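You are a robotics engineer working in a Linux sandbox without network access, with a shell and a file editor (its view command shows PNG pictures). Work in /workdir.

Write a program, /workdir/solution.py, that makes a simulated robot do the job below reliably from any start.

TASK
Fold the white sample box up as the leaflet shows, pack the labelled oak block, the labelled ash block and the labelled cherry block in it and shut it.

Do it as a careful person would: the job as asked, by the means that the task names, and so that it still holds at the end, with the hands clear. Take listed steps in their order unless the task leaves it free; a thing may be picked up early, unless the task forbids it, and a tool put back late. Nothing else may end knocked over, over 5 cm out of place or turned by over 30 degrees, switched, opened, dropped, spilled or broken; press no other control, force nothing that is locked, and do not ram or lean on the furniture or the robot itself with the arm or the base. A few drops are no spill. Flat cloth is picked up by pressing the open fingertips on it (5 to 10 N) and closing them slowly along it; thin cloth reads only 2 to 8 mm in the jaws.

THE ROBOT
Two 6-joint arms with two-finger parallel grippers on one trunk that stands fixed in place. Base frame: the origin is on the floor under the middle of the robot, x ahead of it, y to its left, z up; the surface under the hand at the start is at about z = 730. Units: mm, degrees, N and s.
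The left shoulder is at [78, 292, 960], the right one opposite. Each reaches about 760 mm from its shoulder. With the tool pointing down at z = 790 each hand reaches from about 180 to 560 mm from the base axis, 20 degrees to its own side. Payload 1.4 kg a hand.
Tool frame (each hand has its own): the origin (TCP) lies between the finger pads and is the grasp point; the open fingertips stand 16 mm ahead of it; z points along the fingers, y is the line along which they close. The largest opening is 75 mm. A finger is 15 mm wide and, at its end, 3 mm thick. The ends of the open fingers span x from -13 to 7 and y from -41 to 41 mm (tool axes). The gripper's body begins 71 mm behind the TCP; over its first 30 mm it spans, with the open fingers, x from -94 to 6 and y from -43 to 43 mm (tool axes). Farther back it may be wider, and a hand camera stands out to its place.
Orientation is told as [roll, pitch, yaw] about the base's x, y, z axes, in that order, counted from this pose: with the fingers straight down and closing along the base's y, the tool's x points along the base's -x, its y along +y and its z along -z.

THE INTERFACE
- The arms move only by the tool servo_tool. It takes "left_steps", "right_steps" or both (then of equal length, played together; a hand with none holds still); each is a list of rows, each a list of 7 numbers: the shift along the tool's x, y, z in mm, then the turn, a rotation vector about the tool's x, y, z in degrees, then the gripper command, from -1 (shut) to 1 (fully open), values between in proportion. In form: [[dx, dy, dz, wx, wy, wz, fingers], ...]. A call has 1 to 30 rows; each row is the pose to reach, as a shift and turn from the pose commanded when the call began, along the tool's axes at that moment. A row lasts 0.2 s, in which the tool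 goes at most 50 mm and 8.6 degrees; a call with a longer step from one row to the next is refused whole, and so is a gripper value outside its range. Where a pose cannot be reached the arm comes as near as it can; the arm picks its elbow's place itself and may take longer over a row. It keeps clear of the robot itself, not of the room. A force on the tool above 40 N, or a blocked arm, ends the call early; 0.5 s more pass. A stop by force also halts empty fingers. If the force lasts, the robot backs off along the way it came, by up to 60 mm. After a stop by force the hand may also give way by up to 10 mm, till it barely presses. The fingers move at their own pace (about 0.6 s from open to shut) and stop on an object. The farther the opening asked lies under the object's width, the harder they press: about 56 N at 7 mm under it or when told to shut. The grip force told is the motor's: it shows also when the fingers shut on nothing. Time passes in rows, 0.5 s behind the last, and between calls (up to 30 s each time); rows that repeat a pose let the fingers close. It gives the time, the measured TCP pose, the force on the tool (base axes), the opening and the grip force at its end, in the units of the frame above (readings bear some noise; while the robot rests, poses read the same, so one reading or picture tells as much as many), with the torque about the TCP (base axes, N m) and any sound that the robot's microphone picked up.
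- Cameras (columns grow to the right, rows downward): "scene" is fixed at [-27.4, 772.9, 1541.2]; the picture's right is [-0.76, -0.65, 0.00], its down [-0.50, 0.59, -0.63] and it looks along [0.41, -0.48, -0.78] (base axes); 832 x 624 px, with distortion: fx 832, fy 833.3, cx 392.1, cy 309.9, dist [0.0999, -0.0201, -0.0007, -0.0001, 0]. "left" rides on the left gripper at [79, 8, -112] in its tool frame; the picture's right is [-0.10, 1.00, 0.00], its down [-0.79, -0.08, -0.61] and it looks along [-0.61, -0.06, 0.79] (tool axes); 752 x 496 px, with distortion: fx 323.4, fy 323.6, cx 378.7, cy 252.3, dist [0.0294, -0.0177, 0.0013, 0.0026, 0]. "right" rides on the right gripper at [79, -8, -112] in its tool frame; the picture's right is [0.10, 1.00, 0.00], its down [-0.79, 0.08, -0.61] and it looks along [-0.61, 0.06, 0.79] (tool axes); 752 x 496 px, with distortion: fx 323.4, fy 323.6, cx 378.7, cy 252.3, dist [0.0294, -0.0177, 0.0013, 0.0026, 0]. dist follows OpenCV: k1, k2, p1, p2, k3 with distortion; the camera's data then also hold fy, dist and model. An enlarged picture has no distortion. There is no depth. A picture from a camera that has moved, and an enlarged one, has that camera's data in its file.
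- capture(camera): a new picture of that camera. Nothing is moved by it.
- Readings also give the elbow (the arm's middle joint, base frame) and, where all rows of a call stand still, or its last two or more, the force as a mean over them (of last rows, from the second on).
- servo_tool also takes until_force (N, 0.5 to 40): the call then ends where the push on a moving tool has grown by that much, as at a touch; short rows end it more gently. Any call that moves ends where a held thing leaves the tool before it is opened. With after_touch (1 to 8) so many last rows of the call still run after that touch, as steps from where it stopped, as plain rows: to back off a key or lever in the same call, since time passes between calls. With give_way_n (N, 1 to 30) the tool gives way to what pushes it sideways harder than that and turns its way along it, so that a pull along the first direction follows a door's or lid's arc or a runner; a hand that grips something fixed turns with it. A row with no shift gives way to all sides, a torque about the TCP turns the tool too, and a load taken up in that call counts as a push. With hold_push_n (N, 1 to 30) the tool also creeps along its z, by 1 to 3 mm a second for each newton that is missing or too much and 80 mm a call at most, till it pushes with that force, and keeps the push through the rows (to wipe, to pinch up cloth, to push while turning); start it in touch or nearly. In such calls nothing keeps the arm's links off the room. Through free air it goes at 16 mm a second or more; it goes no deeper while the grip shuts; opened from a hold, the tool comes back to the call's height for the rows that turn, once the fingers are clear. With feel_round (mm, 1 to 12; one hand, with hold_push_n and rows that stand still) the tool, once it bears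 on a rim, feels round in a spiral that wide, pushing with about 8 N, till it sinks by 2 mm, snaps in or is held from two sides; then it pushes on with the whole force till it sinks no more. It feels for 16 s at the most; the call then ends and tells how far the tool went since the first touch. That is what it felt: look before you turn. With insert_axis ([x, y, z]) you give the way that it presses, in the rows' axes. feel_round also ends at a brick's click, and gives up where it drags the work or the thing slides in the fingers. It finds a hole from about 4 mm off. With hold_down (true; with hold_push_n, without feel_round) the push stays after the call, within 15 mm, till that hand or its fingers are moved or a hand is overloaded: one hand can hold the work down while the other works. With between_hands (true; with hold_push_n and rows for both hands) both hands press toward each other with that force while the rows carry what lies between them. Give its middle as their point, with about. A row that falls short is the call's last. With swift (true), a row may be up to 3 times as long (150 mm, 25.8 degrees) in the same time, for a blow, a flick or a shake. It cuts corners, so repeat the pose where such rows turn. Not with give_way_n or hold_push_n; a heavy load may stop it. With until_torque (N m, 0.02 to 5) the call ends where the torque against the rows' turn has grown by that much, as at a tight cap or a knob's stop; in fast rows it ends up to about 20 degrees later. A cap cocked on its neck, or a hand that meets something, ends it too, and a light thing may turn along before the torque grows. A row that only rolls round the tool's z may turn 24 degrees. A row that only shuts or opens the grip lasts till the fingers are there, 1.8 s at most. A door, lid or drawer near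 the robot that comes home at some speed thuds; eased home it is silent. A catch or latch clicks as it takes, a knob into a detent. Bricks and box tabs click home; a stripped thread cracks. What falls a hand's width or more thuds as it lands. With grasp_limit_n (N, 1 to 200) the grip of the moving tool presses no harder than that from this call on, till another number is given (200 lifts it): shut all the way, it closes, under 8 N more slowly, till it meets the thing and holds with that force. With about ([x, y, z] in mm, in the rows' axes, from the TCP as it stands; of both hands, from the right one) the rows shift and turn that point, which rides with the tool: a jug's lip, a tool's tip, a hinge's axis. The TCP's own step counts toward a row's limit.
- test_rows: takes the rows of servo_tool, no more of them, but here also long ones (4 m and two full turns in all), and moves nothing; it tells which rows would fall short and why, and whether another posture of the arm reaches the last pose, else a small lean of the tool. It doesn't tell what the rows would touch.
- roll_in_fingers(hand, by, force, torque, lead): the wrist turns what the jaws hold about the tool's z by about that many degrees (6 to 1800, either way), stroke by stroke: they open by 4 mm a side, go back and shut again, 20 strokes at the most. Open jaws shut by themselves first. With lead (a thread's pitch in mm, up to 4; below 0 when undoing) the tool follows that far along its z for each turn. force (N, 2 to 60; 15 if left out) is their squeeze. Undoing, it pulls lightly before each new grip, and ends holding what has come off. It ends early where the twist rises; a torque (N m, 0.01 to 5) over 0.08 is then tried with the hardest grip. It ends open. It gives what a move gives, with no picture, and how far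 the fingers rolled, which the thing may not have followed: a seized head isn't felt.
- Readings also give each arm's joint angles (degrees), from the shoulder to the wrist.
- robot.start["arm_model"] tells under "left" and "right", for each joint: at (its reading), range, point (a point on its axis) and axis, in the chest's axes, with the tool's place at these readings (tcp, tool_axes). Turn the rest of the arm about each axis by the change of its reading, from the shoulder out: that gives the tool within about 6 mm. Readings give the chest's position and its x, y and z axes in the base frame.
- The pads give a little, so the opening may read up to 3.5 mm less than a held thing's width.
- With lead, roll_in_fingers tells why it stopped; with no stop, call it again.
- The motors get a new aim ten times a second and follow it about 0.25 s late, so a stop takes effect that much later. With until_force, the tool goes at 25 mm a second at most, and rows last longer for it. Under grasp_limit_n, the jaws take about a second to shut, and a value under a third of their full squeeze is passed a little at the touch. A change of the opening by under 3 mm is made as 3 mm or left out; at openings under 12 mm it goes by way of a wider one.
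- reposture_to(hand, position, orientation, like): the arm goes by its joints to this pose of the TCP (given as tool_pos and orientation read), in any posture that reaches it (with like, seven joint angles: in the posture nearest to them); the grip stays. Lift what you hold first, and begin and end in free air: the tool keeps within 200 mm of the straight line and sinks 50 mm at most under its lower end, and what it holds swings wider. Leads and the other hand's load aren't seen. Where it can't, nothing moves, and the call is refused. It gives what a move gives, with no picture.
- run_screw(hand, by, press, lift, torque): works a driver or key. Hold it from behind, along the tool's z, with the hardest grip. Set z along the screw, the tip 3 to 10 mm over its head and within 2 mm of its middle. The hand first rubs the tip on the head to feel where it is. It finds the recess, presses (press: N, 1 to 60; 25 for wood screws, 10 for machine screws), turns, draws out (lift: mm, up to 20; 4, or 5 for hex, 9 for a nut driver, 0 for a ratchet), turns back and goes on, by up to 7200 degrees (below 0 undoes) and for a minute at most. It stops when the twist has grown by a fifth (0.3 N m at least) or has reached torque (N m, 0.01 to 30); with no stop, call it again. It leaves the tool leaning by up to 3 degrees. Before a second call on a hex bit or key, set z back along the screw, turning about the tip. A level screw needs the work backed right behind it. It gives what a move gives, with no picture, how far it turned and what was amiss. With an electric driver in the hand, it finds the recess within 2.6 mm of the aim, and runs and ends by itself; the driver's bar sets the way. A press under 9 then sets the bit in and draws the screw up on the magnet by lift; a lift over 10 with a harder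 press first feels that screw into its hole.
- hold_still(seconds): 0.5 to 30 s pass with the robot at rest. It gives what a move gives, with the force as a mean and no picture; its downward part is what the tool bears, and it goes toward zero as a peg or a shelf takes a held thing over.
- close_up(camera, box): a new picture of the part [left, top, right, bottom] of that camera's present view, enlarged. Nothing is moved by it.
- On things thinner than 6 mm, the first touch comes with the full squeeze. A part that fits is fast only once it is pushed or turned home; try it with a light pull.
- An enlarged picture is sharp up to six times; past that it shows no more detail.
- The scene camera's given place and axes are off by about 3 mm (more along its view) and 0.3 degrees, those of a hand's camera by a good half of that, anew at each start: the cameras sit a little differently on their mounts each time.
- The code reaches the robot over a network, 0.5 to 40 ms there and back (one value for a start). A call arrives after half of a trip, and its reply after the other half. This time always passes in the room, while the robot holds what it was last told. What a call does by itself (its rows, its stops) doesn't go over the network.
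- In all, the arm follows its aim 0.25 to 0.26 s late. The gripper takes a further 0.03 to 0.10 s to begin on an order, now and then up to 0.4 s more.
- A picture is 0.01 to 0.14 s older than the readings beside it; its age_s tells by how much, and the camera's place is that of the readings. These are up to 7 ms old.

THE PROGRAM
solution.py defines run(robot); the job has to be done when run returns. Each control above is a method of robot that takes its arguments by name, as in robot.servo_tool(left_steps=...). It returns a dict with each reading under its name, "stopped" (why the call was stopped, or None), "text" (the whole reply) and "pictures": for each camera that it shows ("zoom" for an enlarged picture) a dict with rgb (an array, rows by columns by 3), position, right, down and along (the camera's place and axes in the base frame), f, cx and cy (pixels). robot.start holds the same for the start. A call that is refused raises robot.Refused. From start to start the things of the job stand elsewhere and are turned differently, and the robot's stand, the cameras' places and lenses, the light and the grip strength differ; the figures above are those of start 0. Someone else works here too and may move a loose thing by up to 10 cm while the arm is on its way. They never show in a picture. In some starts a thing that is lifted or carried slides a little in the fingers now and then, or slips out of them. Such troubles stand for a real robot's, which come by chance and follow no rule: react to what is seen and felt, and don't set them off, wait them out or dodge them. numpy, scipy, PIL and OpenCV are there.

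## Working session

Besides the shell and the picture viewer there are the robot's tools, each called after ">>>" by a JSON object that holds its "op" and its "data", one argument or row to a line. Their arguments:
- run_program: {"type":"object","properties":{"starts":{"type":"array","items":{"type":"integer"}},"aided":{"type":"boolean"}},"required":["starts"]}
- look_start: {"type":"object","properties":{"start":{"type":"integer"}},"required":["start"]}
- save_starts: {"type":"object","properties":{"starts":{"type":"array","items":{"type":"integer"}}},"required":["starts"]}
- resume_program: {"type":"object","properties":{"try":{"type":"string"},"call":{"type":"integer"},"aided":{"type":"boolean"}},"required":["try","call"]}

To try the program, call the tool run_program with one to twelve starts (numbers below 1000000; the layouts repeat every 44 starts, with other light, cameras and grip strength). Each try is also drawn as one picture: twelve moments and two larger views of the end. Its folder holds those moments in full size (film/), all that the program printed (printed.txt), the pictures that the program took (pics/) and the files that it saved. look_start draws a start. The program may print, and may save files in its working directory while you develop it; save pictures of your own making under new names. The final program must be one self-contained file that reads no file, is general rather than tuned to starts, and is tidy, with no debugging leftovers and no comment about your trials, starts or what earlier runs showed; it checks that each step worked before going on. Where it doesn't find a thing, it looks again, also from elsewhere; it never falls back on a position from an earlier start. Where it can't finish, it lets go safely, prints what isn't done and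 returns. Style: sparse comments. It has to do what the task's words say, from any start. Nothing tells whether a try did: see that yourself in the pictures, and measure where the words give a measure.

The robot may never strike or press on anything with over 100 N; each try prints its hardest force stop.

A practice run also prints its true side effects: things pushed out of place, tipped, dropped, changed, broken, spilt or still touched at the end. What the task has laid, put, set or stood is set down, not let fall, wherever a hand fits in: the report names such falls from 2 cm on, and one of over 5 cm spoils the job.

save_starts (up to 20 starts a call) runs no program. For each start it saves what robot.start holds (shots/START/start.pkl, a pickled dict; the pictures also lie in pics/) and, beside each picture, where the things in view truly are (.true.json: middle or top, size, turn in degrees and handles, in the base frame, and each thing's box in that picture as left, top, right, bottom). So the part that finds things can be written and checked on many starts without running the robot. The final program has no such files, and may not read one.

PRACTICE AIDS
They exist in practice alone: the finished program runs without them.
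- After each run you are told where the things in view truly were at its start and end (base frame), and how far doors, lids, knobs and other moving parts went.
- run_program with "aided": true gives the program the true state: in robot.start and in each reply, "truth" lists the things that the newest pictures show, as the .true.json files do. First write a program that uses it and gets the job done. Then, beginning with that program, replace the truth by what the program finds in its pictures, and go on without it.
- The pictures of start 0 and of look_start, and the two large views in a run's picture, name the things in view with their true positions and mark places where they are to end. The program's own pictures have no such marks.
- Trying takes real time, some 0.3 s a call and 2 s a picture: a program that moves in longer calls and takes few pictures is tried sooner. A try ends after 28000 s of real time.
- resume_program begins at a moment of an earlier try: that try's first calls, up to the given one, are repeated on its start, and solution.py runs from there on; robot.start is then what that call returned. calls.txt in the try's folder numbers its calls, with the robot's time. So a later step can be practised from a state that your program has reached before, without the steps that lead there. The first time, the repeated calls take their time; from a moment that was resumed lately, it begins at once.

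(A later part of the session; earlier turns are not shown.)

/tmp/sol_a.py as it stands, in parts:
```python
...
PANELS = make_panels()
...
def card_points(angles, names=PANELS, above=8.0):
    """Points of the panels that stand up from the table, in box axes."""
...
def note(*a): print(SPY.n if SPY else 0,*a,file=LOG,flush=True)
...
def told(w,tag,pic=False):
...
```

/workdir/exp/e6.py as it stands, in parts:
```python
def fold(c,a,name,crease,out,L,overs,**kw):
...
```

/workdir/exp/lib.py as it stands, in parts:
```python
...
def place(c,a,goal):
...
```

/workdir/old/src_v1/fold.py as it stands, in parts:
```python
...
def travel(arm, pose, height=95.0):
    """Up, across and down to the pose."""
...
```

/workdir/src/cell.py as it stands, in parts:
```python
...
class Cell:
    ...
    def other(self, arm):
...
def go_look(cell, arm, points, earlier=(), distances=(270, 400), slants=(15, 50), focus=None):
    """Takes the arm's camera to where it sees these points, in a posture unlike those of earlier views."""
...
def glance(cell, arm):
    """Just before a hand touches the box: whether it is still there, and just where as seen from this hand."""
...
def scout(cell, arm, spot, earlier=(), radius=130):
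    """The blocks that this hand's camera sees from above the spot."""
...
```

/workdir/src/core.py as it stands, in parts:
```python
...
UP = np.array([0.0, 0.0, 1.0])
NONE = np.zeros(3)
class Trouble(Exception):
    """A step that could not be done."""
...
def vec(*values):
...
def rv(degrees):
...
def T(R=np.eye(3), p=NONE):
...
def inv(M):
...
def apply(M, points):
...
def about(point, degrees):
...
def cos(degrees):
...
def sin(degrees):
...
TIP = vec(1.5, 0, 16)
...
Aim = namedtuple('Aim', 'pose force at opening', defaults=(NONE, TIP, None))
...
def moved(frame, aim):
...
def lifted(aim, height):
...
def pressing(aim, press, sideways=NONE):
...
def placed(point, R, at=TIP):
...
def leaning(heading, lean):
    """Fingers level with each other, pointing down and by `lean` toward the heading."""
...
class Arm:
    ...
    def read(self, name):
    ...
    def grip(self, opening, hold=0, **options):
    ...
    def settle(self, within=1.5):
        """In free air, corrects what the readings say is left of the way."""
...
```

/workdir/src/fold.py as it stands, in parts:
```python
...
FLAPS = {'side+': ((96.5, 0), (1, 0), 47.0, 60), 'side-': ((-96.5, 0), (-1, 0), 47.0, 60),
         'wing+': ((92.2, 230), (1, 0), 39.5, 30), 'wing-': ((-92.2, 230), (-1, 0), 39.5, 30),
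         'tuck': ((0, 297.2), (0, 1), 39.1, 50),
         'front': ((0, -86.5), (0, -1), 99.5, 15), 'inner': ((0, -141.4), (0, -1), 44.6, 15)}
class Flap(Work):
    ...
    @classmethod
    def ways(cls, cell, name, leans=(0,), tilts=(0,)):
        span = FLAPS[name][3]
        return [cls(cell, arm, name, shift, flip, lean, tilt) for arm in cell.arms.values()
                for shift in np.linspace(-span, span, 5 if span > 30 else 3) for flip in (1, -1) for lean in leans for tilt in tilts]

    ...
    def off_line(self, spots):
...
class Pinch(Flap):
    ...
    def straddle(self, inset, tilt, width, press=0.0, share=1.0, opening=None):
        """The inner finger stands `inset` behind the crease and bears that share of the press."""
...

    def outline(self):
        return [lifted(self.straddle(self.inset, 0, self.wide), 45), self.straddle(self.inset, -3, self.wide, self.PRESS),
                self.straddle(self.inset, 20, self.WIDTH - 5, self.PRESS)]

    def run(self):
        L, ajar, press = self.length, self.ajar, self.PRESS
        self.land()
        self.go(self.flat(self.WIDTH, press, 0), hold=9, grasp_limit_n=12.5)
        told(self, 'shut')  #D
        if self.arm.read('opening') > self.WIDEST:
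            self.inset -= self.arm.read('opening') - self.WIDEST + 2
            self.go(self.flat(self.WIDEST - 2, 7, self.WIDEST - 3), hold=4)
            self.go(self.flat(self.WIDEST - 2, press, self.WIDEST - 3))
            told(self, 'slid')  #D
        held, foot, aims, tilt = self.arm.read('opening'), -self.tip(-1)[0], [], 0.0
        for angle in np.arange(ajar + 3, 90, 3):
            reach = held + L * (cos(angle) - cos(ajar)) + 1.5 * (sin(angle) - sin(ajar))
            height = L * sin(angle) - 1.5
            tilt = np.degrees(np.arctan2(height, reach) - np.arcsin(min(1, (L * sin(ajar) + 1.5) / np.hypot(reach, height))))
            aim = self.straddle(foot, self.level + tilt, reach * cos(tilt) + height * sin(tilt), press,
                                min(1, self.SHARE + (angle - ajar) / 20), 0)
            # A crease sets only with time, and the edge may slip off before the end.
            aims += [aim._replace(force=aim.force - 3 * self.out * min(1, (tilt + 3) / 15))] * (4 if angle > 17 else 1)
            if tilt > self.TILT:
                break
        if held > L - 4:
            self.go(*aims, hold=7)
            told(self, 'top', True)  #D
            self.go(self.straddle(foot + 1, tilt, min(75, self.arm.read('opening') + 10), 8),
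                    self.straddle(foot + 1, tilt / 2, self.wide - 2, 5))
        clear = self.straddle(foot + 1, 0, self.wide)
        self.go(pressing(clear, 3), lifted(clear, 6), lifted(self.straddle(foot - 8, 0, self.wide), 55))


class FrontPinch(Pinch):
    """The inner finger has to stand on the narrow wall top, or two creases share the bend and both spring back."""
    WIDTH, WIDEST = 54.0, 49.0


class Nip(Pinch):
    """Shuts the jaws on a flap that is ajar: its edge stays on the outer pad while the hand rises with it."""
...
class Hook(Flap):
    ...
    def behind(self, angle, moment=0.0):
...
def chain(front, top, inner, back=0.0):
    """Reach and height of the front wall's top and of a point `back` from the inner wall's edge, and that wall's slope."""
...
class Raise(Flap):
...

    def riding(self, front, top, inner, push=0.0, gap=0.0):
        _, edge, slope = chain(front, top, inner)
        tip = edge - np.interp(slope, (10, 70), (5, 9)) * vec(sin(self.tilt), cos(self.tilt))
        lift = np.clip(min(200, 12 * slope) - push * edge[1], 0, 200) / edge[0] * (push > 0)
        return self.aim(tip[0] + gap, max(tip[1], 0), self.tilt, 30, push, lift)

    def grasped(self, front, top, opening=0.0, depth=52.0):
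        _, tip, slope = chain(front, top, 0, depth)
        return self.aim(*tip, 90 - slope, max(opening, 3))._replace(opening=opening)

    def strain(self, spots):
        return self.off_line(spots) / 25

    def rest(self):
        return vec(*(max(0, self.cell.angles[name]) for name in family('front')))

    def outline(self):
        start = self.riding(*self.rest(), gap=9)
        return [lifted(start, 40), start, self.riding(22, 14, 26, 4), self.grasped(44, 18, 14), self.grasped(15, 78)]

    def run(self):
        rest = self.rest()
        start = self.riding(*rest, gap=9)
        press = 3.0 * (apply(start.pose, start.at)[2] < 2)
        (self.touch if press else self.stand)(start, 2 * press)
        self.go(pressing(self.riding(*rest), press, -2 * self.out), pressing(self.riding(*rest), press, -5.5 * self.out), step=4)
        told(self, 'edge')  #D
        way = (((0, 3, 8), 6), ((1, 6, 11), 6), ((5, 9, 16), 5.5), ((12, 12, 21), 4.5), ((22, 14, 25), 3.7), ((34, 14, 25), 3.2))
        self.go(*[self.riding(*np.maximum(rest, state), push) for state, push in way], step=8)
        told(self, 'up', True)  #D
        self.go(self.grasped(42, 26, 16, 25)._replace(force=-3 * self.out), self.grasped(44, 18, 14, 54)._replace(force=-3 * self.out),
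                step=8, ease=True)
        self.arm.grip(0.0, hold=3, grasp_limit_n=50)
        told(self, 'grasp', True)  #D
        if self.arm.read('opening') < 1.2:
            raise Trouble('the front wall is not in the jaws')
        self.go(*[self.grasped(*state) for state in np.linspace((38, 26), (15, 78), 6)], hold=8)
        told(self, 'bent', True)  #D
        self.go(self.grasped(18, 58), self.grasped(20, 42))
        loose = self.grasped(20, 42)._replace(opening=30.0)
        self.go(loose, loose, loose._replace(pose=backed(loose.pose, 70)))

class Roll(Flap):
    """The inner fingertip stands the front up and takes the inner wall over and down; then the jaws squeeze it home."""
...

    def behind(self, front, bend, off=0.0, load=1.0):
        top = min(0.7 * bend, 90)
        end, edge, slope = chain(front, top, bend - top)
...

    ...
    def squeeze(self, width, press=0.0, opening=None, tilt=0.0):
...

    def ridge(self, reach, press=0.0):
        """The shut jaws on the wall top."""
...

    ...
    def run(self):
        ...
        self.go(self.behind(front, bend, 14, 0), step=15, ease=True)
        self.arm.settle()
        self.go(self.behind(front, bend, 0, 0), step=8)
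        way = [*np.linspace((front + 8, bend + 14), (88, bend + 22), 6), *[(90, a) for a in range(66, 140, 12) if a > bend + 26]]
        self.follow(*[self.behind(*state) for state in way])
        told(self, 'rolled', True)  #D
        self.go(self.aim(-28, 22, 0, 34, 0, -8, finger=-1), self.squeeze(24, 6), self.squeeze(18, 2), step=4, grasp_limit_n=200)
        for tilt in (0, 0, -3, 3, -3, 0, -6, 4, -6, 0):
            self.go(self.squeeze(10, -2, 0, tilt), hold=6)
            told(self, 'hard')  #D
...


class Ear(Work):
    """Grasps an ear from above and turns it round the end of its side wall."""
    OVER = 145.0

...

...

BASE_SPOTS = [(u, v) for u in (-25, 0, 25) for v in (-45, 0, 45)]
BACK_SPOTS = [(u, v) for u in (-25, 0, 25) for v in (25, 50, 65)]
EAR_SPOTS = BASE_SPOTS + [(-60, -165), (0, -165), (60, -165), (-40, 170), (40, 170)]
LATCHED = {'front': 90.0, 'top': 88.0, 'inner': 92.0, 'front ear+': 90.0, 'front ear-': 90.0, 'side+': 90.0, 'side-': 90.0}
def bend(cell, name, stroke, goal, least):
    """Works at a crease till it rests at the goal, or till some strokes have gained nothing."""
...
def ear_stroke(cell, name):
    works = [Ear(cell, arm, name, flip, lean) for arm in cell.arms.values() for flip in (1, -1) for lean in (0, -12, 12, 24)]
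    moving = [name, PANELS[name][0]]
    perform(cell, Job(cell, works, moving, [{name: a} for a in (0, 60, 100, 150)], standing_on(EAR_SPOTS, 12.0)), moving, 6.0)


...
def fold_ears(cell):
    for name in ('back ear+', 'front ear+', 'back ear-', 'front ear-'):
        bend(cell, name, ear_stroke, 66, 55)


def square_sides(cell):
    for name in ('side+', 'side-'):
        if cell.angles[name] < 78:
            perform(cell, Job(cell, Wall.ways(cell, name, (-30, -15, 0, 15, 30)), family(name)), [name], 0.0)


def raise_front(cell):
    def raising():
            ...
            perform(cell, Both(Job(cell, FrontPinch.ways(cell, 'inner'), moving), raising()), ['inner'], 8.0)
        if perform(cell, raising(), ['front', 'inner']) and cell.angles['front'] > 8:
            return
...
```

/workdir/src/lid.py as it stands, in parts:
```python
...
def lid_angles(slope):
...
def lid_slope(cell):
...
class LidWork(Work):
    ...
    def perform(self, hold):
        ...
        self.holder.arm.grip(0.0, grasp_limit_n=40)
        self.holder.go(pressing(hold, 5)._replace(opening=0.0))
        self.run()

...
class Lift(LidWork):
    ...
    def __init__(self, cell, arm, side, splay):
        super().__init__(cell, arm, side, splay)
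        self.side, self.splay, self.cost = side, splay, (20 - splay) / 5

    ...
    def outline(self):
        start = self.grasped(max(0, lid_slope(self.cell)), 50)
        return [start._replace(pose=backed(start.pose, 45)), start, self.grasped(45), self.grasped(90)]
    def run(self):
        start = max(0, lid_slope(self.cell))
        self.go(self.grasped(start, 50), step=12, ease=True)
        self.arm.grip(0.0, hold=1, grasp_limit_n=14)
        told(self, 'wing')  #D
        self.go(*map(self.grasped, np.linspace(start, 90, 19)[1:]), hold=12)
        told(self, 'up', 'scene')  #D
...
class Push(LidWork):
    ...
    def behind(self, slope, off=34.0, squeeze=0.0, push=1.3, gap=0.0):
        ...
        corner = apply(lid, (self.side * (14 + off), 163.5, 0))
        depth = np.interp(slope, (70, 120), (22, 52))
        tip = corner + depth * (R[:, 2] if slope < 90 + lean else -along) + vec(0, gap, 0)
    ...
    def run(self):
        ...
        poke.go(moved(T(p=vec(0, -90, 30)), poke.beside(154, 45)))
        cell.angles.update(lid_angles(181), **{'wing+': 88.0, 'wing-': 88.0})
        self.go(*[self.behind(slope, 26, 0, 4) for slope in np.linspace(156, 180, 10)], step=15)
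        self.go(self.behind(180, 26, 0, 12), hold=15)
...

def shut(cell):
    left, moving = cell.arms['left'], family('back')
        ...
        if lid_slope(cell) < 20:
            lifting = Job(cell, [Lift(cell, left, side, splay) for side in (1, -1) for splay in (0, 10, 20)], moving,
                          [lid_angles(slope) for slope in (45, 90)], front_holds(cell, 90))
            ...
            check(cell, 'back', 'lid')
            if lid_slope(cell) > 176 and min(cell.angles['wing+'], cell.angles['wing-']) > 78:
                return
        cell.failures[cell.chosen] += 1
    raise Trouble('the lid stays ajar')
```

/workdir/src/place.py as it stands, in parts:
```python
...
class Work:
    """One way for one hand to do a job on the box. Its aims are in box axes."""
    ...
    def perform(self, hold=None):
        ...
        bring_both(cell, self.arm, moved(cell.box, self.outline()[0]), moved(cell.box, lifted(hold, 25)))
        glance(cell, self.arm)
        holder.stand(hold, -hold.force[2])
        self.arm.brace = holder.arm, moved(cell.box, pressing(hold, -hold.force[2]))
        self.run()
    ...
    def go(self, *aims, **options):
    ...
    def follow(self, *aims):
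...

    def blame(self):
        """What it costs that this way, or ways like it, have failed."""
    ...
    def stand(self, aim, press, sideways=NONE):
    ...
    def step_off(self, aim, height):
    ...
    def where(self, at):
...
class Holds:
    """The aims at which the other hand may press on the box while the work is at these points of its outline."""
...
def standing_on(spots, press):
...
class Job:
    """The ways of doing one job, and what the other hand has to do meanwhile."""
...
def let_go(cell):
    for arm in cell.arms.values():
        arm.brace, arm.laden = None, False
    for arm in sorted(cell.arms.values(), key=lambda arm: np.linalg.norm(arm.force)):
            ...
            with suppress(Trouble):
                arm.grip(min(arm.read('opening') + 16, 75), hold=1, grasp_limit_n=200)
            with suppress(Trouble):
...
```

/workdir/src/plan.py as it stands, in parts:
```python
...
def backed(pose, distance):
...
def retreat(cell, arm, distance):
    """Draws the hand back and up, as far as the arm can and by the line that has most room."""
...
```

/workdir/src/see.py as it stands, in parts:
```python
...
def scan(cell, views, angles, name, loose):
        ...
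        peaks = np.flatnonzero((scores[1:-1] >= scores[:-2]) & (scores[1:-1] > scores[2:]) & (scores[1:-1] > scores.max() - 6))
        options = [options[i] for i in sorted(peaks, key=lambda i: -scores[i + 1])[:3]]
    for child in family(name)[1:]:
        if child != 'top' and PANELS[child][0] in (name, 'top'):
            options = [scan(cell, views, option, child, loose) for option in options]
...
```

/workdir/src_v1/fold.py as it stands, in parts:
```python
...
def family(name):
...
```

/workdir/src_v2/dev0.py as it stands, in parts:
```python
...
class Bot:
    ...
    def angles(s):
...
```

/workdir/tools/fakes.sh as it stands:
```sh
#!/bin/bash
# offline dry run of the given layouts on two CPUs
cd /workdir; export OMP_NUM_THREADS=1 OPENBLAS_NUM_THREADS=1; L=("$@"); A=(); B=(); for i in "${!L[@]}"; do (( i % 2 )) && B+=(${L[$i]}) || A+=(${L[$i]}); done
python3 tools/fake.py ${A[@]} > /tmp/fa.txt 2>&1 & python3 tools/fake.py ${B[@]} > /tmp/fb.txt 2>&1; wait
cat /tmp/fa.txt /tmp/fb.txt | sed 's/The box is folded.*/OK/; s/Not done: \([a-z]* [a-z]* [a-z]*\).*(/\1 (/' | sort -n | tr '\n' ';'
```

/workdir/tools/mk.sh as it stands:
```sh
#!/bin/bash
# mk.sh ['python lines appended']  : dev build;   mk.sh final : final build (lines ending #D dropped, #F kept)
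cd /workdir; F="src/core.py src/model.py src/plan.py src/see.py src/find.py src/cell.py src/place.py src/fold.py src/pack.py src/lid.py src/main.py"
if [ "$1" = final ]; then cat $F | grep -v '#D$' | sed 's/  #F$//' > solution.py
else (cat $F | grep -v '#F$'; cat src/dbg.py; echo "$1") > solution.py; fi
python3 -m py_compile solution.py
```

```bash
cd /workdir; cp -r src src_v3; python3 - <<'E'
import re
def sub(f,a,b,n=1):
    s=open(f).read(); assert s.count(a)>=1,(f,a); open(f,'w').write(s.replace(a,b,n))
P,F,L,C,S='src/place.py','src/fold.py','src/lid.py','src/cell.py','src/see.py'
sub(P,"""        glance(cell, self.arm)
        holder.stand(hold, -hold.force[2])
""","""        glance(cell, holder.arm)
        holder.stand(hold, -hold.force[2])
        self.sight()
""")
sub(P,"""    def blame(self):""","""    def sight(self):
        \"\"\"Corrects this hand's aims by what its camera sees while the other hand has the box.\"\"\"
        box = self.cell.box
        with suppress(Trouble):
            glance(self.cell, self.arm)
        self.fix, self.cell.box = inv(box) @ self.cell.box, box

    def blame(self):""")
sub(P,"arm.grip(min(arm.read('opening') + 16, 75), hold=1","arm.grip(min(arm.read('opening') + 66, 75), hold=1")
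sub(P,"arm.grip(min(arm.read('opening') + 66, 75), hold=1","arm.grip(75.0, hold=1")
# pinch
sub(F,"self.straddle(self.inset, 20, self.WIDTH - 5, self.PRESS)]","self.straddle(self.inset, self.TILT + 1, self.WIDTH - 5, self.PRESS)]")
sub(F,"WIDTH, WIDEST = 54.0, 49.0","WIDTH, WIDEST, TILT = 54.0, 49.0, 33.0")
# raise
a=open(F).read(); i=a.index("    def riding(self"); j=a.index("class Roll(Flap)")
a=a[:i]+'''    def riding(self, front, top, inner, push=0.0, gap=0.0):
        _, edge, slope = chain(front, top, inner)
        tip = edge - np.clip(chain(*self.rest())[1][1], 6, 15) * vec(sin(self.tilt), cos(self.tilt))
        lift = np.clip(min(200, 12 * slope) - push * edge[1], 0, 200) / edge[0] * (push > 0)
        return self.aim(tip[0] + gap, max(tip[1], 0), self.tilt, 30, push, lift)

    def grasped(self, front, top, opening=0.0, depth=53.0):
        _, tip, slope = chain(front, top, 0, depth)
        return self.aim(*tip, 90 - slope, max(opening, 3))._replace(opening=opening)

    def strain(self, spots):
        return self.off_line(spots) / 25

    def rest(self):
        return vec(*(max(0, self.cell.angles[name]) for name in family('front')))

    def outline(self):
        start = self.riding(*self.rest(), gap=11)
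        return [lifted(start, 40), start, self.riding(22, 14, 26, 4), self.grasped(44, 18, 14), pressing(self.grasped(6, 100), 9)]

    def run(self):
        rest = self.rest()
        start = self.riding(*rest, gap=11)
        press = 3.0 * (apply(start.pose, start.at)[2] < 2)
        (self.touch if press else self.stand)(start, 2 * press)
        self.go(pressing(self.riding(*rest), press, -2 * self.out), pressing(self.riding(*rest), press, -5.5 * self.out), step=4)
        told(self, 'edge')  #D
        way = (((0, 3, 8), 6), ((1, 6, 11), 6), ((5, 9, 16), 5.5), ((12, 12, 21), 4.5), ((22, 14, 25), 3.7), ((34, 14, 25), 3.2))
        self.go(*[self.riding(*np.maximum(rest, state), push) for state, push in way], step=8)
        told(self, 'up', True)  #D
        self.go(self.grasped(42, 26, 16, 25)._replace(force=-3 * self.out), self.grasped(44, 18, 14, 54)._replace(force=-3 * self.out),
                step=8, ease=True)
        self.arm.grip(0.0, hold=3, grasp_limit_n=50)
        told(self, 'grasp', True)  #D
        if self.arm.read('opening') < 1.2:
            raise Trouble('the front wall is not in the jaws')
        # A light grip lets the fingertips give way if they reach beyond the crease.
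        self.go(pressing(self.grasped(40, 24), 3), hold=3, grasp_limit_n=14)
        self.go(*[pressing(self.grasped(*state), 9) for state in np.linspace((32, 36), (6, 100), 9)], hold=16)
        told(self, 'bent', True)  #D
        self.go(pressing(self.grasped(8, 80), 5), self.grasped(12, 56))
        loose = self.grasped(12, 56)._replace(opening=30.0)
        self.go(loose, loose, loose._replace(pose=backed(loose.pose, 70)), grasp_limit_n=200)


'''+a[j:]
i=a.index("    def ridge(self"); j=a.index("class Ear(Work)")
a=a[:i]+'''    def outline(self):
        start = self.behind(*self.rest(), 14, 0)
        return [lifted(start, 50), start, self.behind(70, 60), self.behind(90, 100), self.squeeze(40, 6), self.squeeze(10, 12)]

    def perform(self, hold, ridge):
        super().perform(hold)
        seated = 5 < self.arm.read('opening') < 11 and self.seat(ridge)
        self.go(self.squeeze(10, 0, 0))
        self.go(self.squeeze(10, 0, 24 if seated else 75), hold=2, grasp_limit_n=200)
        told(self, 'open', True)  #D
        retreat(self.cell, self.arm, 70)

    def roll(self, front, bend):
        self.go(self.behind(front, bend, 14, 0), step=15, ease=True)
        self.arm.settle()
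        self.go(self.behind(front, bend, 0, 0), step=8)
        way = [*np.linspace((front + 8, bend + 14), (88, bend + 22), 6), *[(90, a) for a in range(66, 140, 12) if a > bend + 26]]
        self.follow(*[self.behind(*state) for state in way])
        told(self, 'rolled', True)  #D
        self.go(self.aim(-28, 22, 0, 34, 0, -8, finger=-1), self.squeeze(24, 6), self.squeeze(18, 2), step=4, grasp_limit_n=200)

    def run(self):
        self.roll(*self.rest())
        for tilt in (0, 0, -3, 3, -3, 0, -6, 4, -6, 0):
            self.go(self.squeeze(10, -2, 0, tilt), hold=6)
            told(self, 'hard')  #D
            if self.arm.read('opening') < 11:
                break
        self.go(self.squeeze(10, 2, 0))

    def seat(self, ridge):
        """The other hand presses on the wall top while the pads, under a light grip, drag the tabs into their slots."""
        cell, presser = self.cell, Work(self.cell, self.cell.other(self.arm))
        cell.angles.update(LATCHED)
        presser.arm.opening = ridge.opening
        travel(cell, presser.arm, cell.box @ lifted(ridge, 30).pose)
        presser.sight()
        told(self, 'held', True)  #D
        presser.stand(ridge, -ridge.force[2])
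        told(self, 'ridge', True); note('   presser', presser.where(ridge.at), presser.arm.read('force'))  #D
        self.go(self.squeeze(10, 2, 0), hold=6, grasp_limit_n=9)
        for press in (10, 14, 17, 20):
            if cell.heard.count('click') < 2:
                self.go(self.squeeze(10, press, 0), hold=4, step=2)
        told(self, 'down', True); note('   presser', presser.where(ridge.at), presser.arm.read('force'))  #D
        presser.step_off(ridge, 45)
        return cell.heard.count('click') > 1


class Reroll(Roll):
    """For an inner wall that has stuck half way home."""

    def outline(self):
        return [lifted(self.astride(), 55), self.astride(), self.squeeze(40, 6), self.squeeze(10, 12)]

    def astride(self):
        return self.aim(14, 14, 0, 66)

    def roll(self, front, bend):
        self.go(self.astride(), step=15, ease=True)
        self.go(self.squeeze(40), self.squeeze(24, 4), self.squeeze(18, 2), step=4, grasp_limit_n=200)


def on_ridge():
    """Shut jaws whose ends lie across the wall top."""
    return Holds([Aim(placed((u, -82.5, 52), rv((0, tilt, 0)) @ leaning(heading, lean)), NONE, TIP, 0.0)
                  for u in (-72, -50, 50, 72) for heading in (-115, -90, -65, 65, 90, 115)
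                  for lean in (-10, 0, 10) for tilt in range(-45, 46, 15)], 22.0, slice(-1, None), card_points(LATCHED, ['back']))


'''+a[j:]
a=a.replace("top = min(0.7 * bend, 90)","top = min(0.8 * bend, 90)")
# ear
i=a.index("    OVER = 145.0"); j=a.index("BASE_SPOTS =")
a=a[:i]+'''    OVER = 154.0

    def __init__(self, cell, arm, name, flip, lean):
        super().__init__(cell, arm, flip, lean)
        self.name, self.cost = name, abs(lean) / 3
        self.signs = np.sign(PANELS[name][3][0] + (0,))
        self.R = leaning(90 * flip * self.signs[1], lean)

    @classmethod
    def ways(cls, cell, name):
        """Where the fingers' broad side faces the crease, they have to lean to clear the side wall."""
        return [cls(cell, arm, name, *manner) for arm in cell.arms.values()
                for manner in ((1, 0), (1, -12), (1, 12), (1, 24), (-1, 24), (-1, 34))]

    def aim(self, angle, opening):
        grasp = placed(self.signs * (96.5, 83.2 + 38, 0) + 25 * UP, self.R)
        turn = about(self.signs * (96.5, 83.2, 0), UP * angle * self.signs[0] * self.signs[1])
        return Aim(turn @ grasp, NONE, TIP, opening)

    def astride(self, height):
        splay = 40 * cos(self.cell.angles[PANELS[self.name][0]])
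        return moved(T(p=(self.signs[0] * splay, 0, height)), self.aim(self.cell.angles[self.name], 46))

    def strain(self, spots):
        return 400 / np.linalg.norm(spots - self.signs * (96.5, 83.2, 0), axis=1)

    def outline(self):
        start = self.cell.angles[self.name]
        return [self.astride(45), self.astride(0)] + [self.aim(max(a, start), 3) for a in (50, 100, self.OVER)]

    def run(self):
        start = self.cell.angles[self.name]
        self.go(self.astride(32), ease=True)
        self.arm.settle()
        self.go(self.astride(0), step=12, ease=True)
        self.go(self.aim(start, 18))
        self.arm.grip(0.0, grasp_limit_n=35)
        told(self, 'grasp')  #D
        if self.arm.read('opening') < 1.2:
            raise Trouble('the ear is not in the jaws')
        self.go(*[self.aim(a, 0.0) for a in np.linspace(start, self.OVER, 12)[1:]], hold=22, turn=8)
        told(self, 'over', True)  #D
        self.go(*[self.aim(a, 0.0) for a in np.linspace(self.OVER, 92, 5)[1:]], turn=8)
        self.go(self.aim(92, 24), self.aim(92, 24), lifted(self.aim(92, 24), 50), step=15)


'''+a[j:]
a=a.replace("""    works = [Ear(cell, arm, name, flip, lean) for arm in cell.arms.values() for flip in (1, -1) for lean in (0, -12, 12, 24)]
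    moving = [name, PANELS[name][0]]
    perform(cell, Job(cell, works, moving, [{name: a} for a in (0, 60, 100, 150)], standing_on(EAR_SPOTS, 12.0)), moving, 6.0)""","""    moving, sweep = [name, PANELS[name][0]], [{name: a} for a in (0, 60, 100, 150)]
    perform(cell, Job(cell, Ear.ways(cell, name), moving, sweep, standing_on(EAR_SPOTS, 12.0)), moving, 6.0)""")
a=a.replace("bend(cell, name, ear_stroke, 66, 55)","bend(cell, name, ear_stroke, 80, 62)")
a=a.replace("if perform(cell, raising(), ['front', 'inner']) and cell.angles['front'] > 8:","if perform(cell, raising(), ['front', 'inner']) and sum(cell.angles[name] for name in moving) > 35:")
a=a.replace("""        square_sides(cell)
        perform(cell, Job(cell, Roll.ways(cell, 'front', (0, -10, 10), (0, 8)), family('front') + ['front ear+', 'front ear-'],
                          [{'front': 85, 'top': 30, 'inner': 60}], standing_on(BACK_SPOTS, 18.0)), ['front', 'inner'])
""","""        stuck = cell.angles['front'] > 75
        if stuck:
            cell.angles.update(top=50.0, inner=110.0)
        else:
            square_sides(cell)
        works = (Reroll if stuck else Roll).ways(cell, 'front', (0, -10, 10, -20, 20), (0, 8), 40)
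        perform(cell, Job(cell, works, family('front') + ['front ear+', 'front ear-'], [{'front': 85, 'top': 30, 'inner': 60}],
                          standing_on(BACK_SPOTS, 16.0), on_ridge()), ['front', 'inner'])
""")
a=a.replace("""    def ways(cls, cell, name, leans=(0,), tilts=(0,)):
        span = FLAPS[name][3]
""","""    def ways(cls, cell, name, leans=(0,), tilts=(0,), span=None):
        span = span or FLAPS[name][3]
""")
open(F,'w').write(a)
# lid
sub(L,"""        self.holder.go(pressing(hold, 5)._replace(opening=0.0))
""","""        self.holder.go(pressing(hold, 5)._replace(opening=0.0), hold=2)
        self.sight()
""")
sub(L,"self.side, self.splay, self.cost = side, splay, (20 - splay) / 5","self.side, self.splay, self.cost = side, splay, abs(20 - splay) / 5")
sub(L,"start = self.grasped(max(0, lid_slope(self.cell)), 50)","start = self.grasped(max(0, lid_slope(self.cell)), 68)")
sub(L,"""        self.go(self.grasped(start, 50), step=12, ease=True)
        self.arm.grip(0.0, hold=1, grasp_limit_n=14)
        told(self, 'wing')  #D
""","""        self.arm.settle()
        self.go(self.grasped(start, 68), step=12, ease=True)
        self.arm.grip(0.0, hold=1, grasp_limit_n=30)
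        self.arm.grip(0.0, hold=3, grasp_limit_n=14)
        told(self, 'wing')  #D
        if self.arm.read('opening') < 1.2:
            raise Trouble('the wing is not in the jaws')
""")
sub(L,"for splay in (0, 10, 20)]","for splay in (8, 16, 24)]")
sub(L,"depth = np.interp(slope, (70, 120), (22, 52))","depth = np.interp(slope, (20, 120), (40, 52))")
sub(L,"""        cell.angles.update(lid_angles(181), **{'wing+': 88.0, 'wing-': 88.0})
""","")
sub(L,"""            if lid_slope(cell) > 176 and min(cell.angles['wing+'], cell.angles['wing-']) > 78:
                return
""","""            if lid_slope(cell) > 175 and not blocks_in_sight(cell):
                return
""")
sub(L,"""def shut(cell):""","""def blocks_in_sight(cell):
    return scout(cell, cell.arms['right'], cell.box[:3, 3] + 20 * UP, radius=90)


def shut(cell):""")
sub(S,"""        options = [options[i] for i in sorted(peaks, key=lambda i: -scores[i + 1])[:3]]
""","""        options = [options[i] for i in sorted(peaks, key=lambda i: -scores[i + 1])[:3]]
        options += [{**angles, name: angle} for angle in (0.0, 20.0, 90.0) if name == 'back']
""")
sub(C,"""        for arm in cell.arms.values():
            go_look(cell, arm, points, [view.q""","""        for arm in cell.arms.values():
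            go_look(cell, arm, points, [view.q""")
E
tools/mk.sh; tools/fakes.sh 0 1 2 4; grep -h 'DO Roll\|DO Ear\|Trace\|Error' /tmp/fake/[0124]/log.txt | cut -c1-210 | head -24
```

```text
0 folding the ears (the arms have no room at the box).;1 shutting the lid (the lid stays ajar).;2 shutting the lid (the lid stays ajar).;4 folding the ears (the arms have no room at the box).;122 DO Ear back ear+ left [-1.0, 24.0] score 19 hold [ -60. -165.] [ 0.  0. -1.] -12.0 at [360. 200.  27.]
110 DO Ear back ear+ left [-1.0, 24.0] score 19 hold [ -60. -165.] [-0.1  0.2 -1. ] -12.0 at [375.  75.   9.]
137 DO Ear front ear+ right [-1.0, 24.0] score 18 hold [ 40. 170.] [ 0.  0. -1.] -12.0 at [330.  75.   9.]
163 DO Ear back ear- left [1.0, 0.0] score 24 hold [ -60. -165.] [ 0.  0. -1.] -12.0 at [360.  75.  -0.]
189 DO Ear front ear- right [1.0, -12.0] score 23 hold [ 40. 170.] [ 0.  0. -1.] -12.0 at [360.  75.  18.]
254 DO Roll front right [-40.0, 1.0, 20.0, 0.0] score 18 hold [ 0. 65.] [ 0.  -0.6 -0.8] -16.0 hold [ 72.  -82.5] [-0.3 -0.2 -0.9] -22.0 at [375. 125.  18.]
121 DO Ear back ear+ left [-1.0, 24.0] score 19 hold [ -60. -165.] [ 0.  0. -1.] -12.0 at [360. 100.   9.]
147 DO Ear front ear+ right [-1.0, 24.0] score 18 hold [ 40. 170.] [ 0.  0. -1.] -12.0 at [330.  75.   9.]
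173 DO Ear back ear- left [1.0, 0.0] score 24 hold [  60. -165.] [ 0.  0. -1.] -12.0 at [360.  75.  -0.]
199 DO Ear front ear- right [1.0, -12.0] score 23 hold [ 40. 170.] [ 0.  0. -1.] -12.0 at [360.  75.  18.]
253 DO Roll front right [-40.0, 1.0, 20.0, 0.0] score 18 hold [ 0. 65.] [ 0.  -0.6 -0.8] -16.0 hold [ 72.  -82.5] [-0.3 -0.2 -0.9] -22.0 at [375. 125.  18.]
99 DO Ear back ear+ left [-1.0, 24.0] score 20 hold [ -60. -165.] [ 0.  0. -1.] -12.0 at [402. 246.  16.]
```

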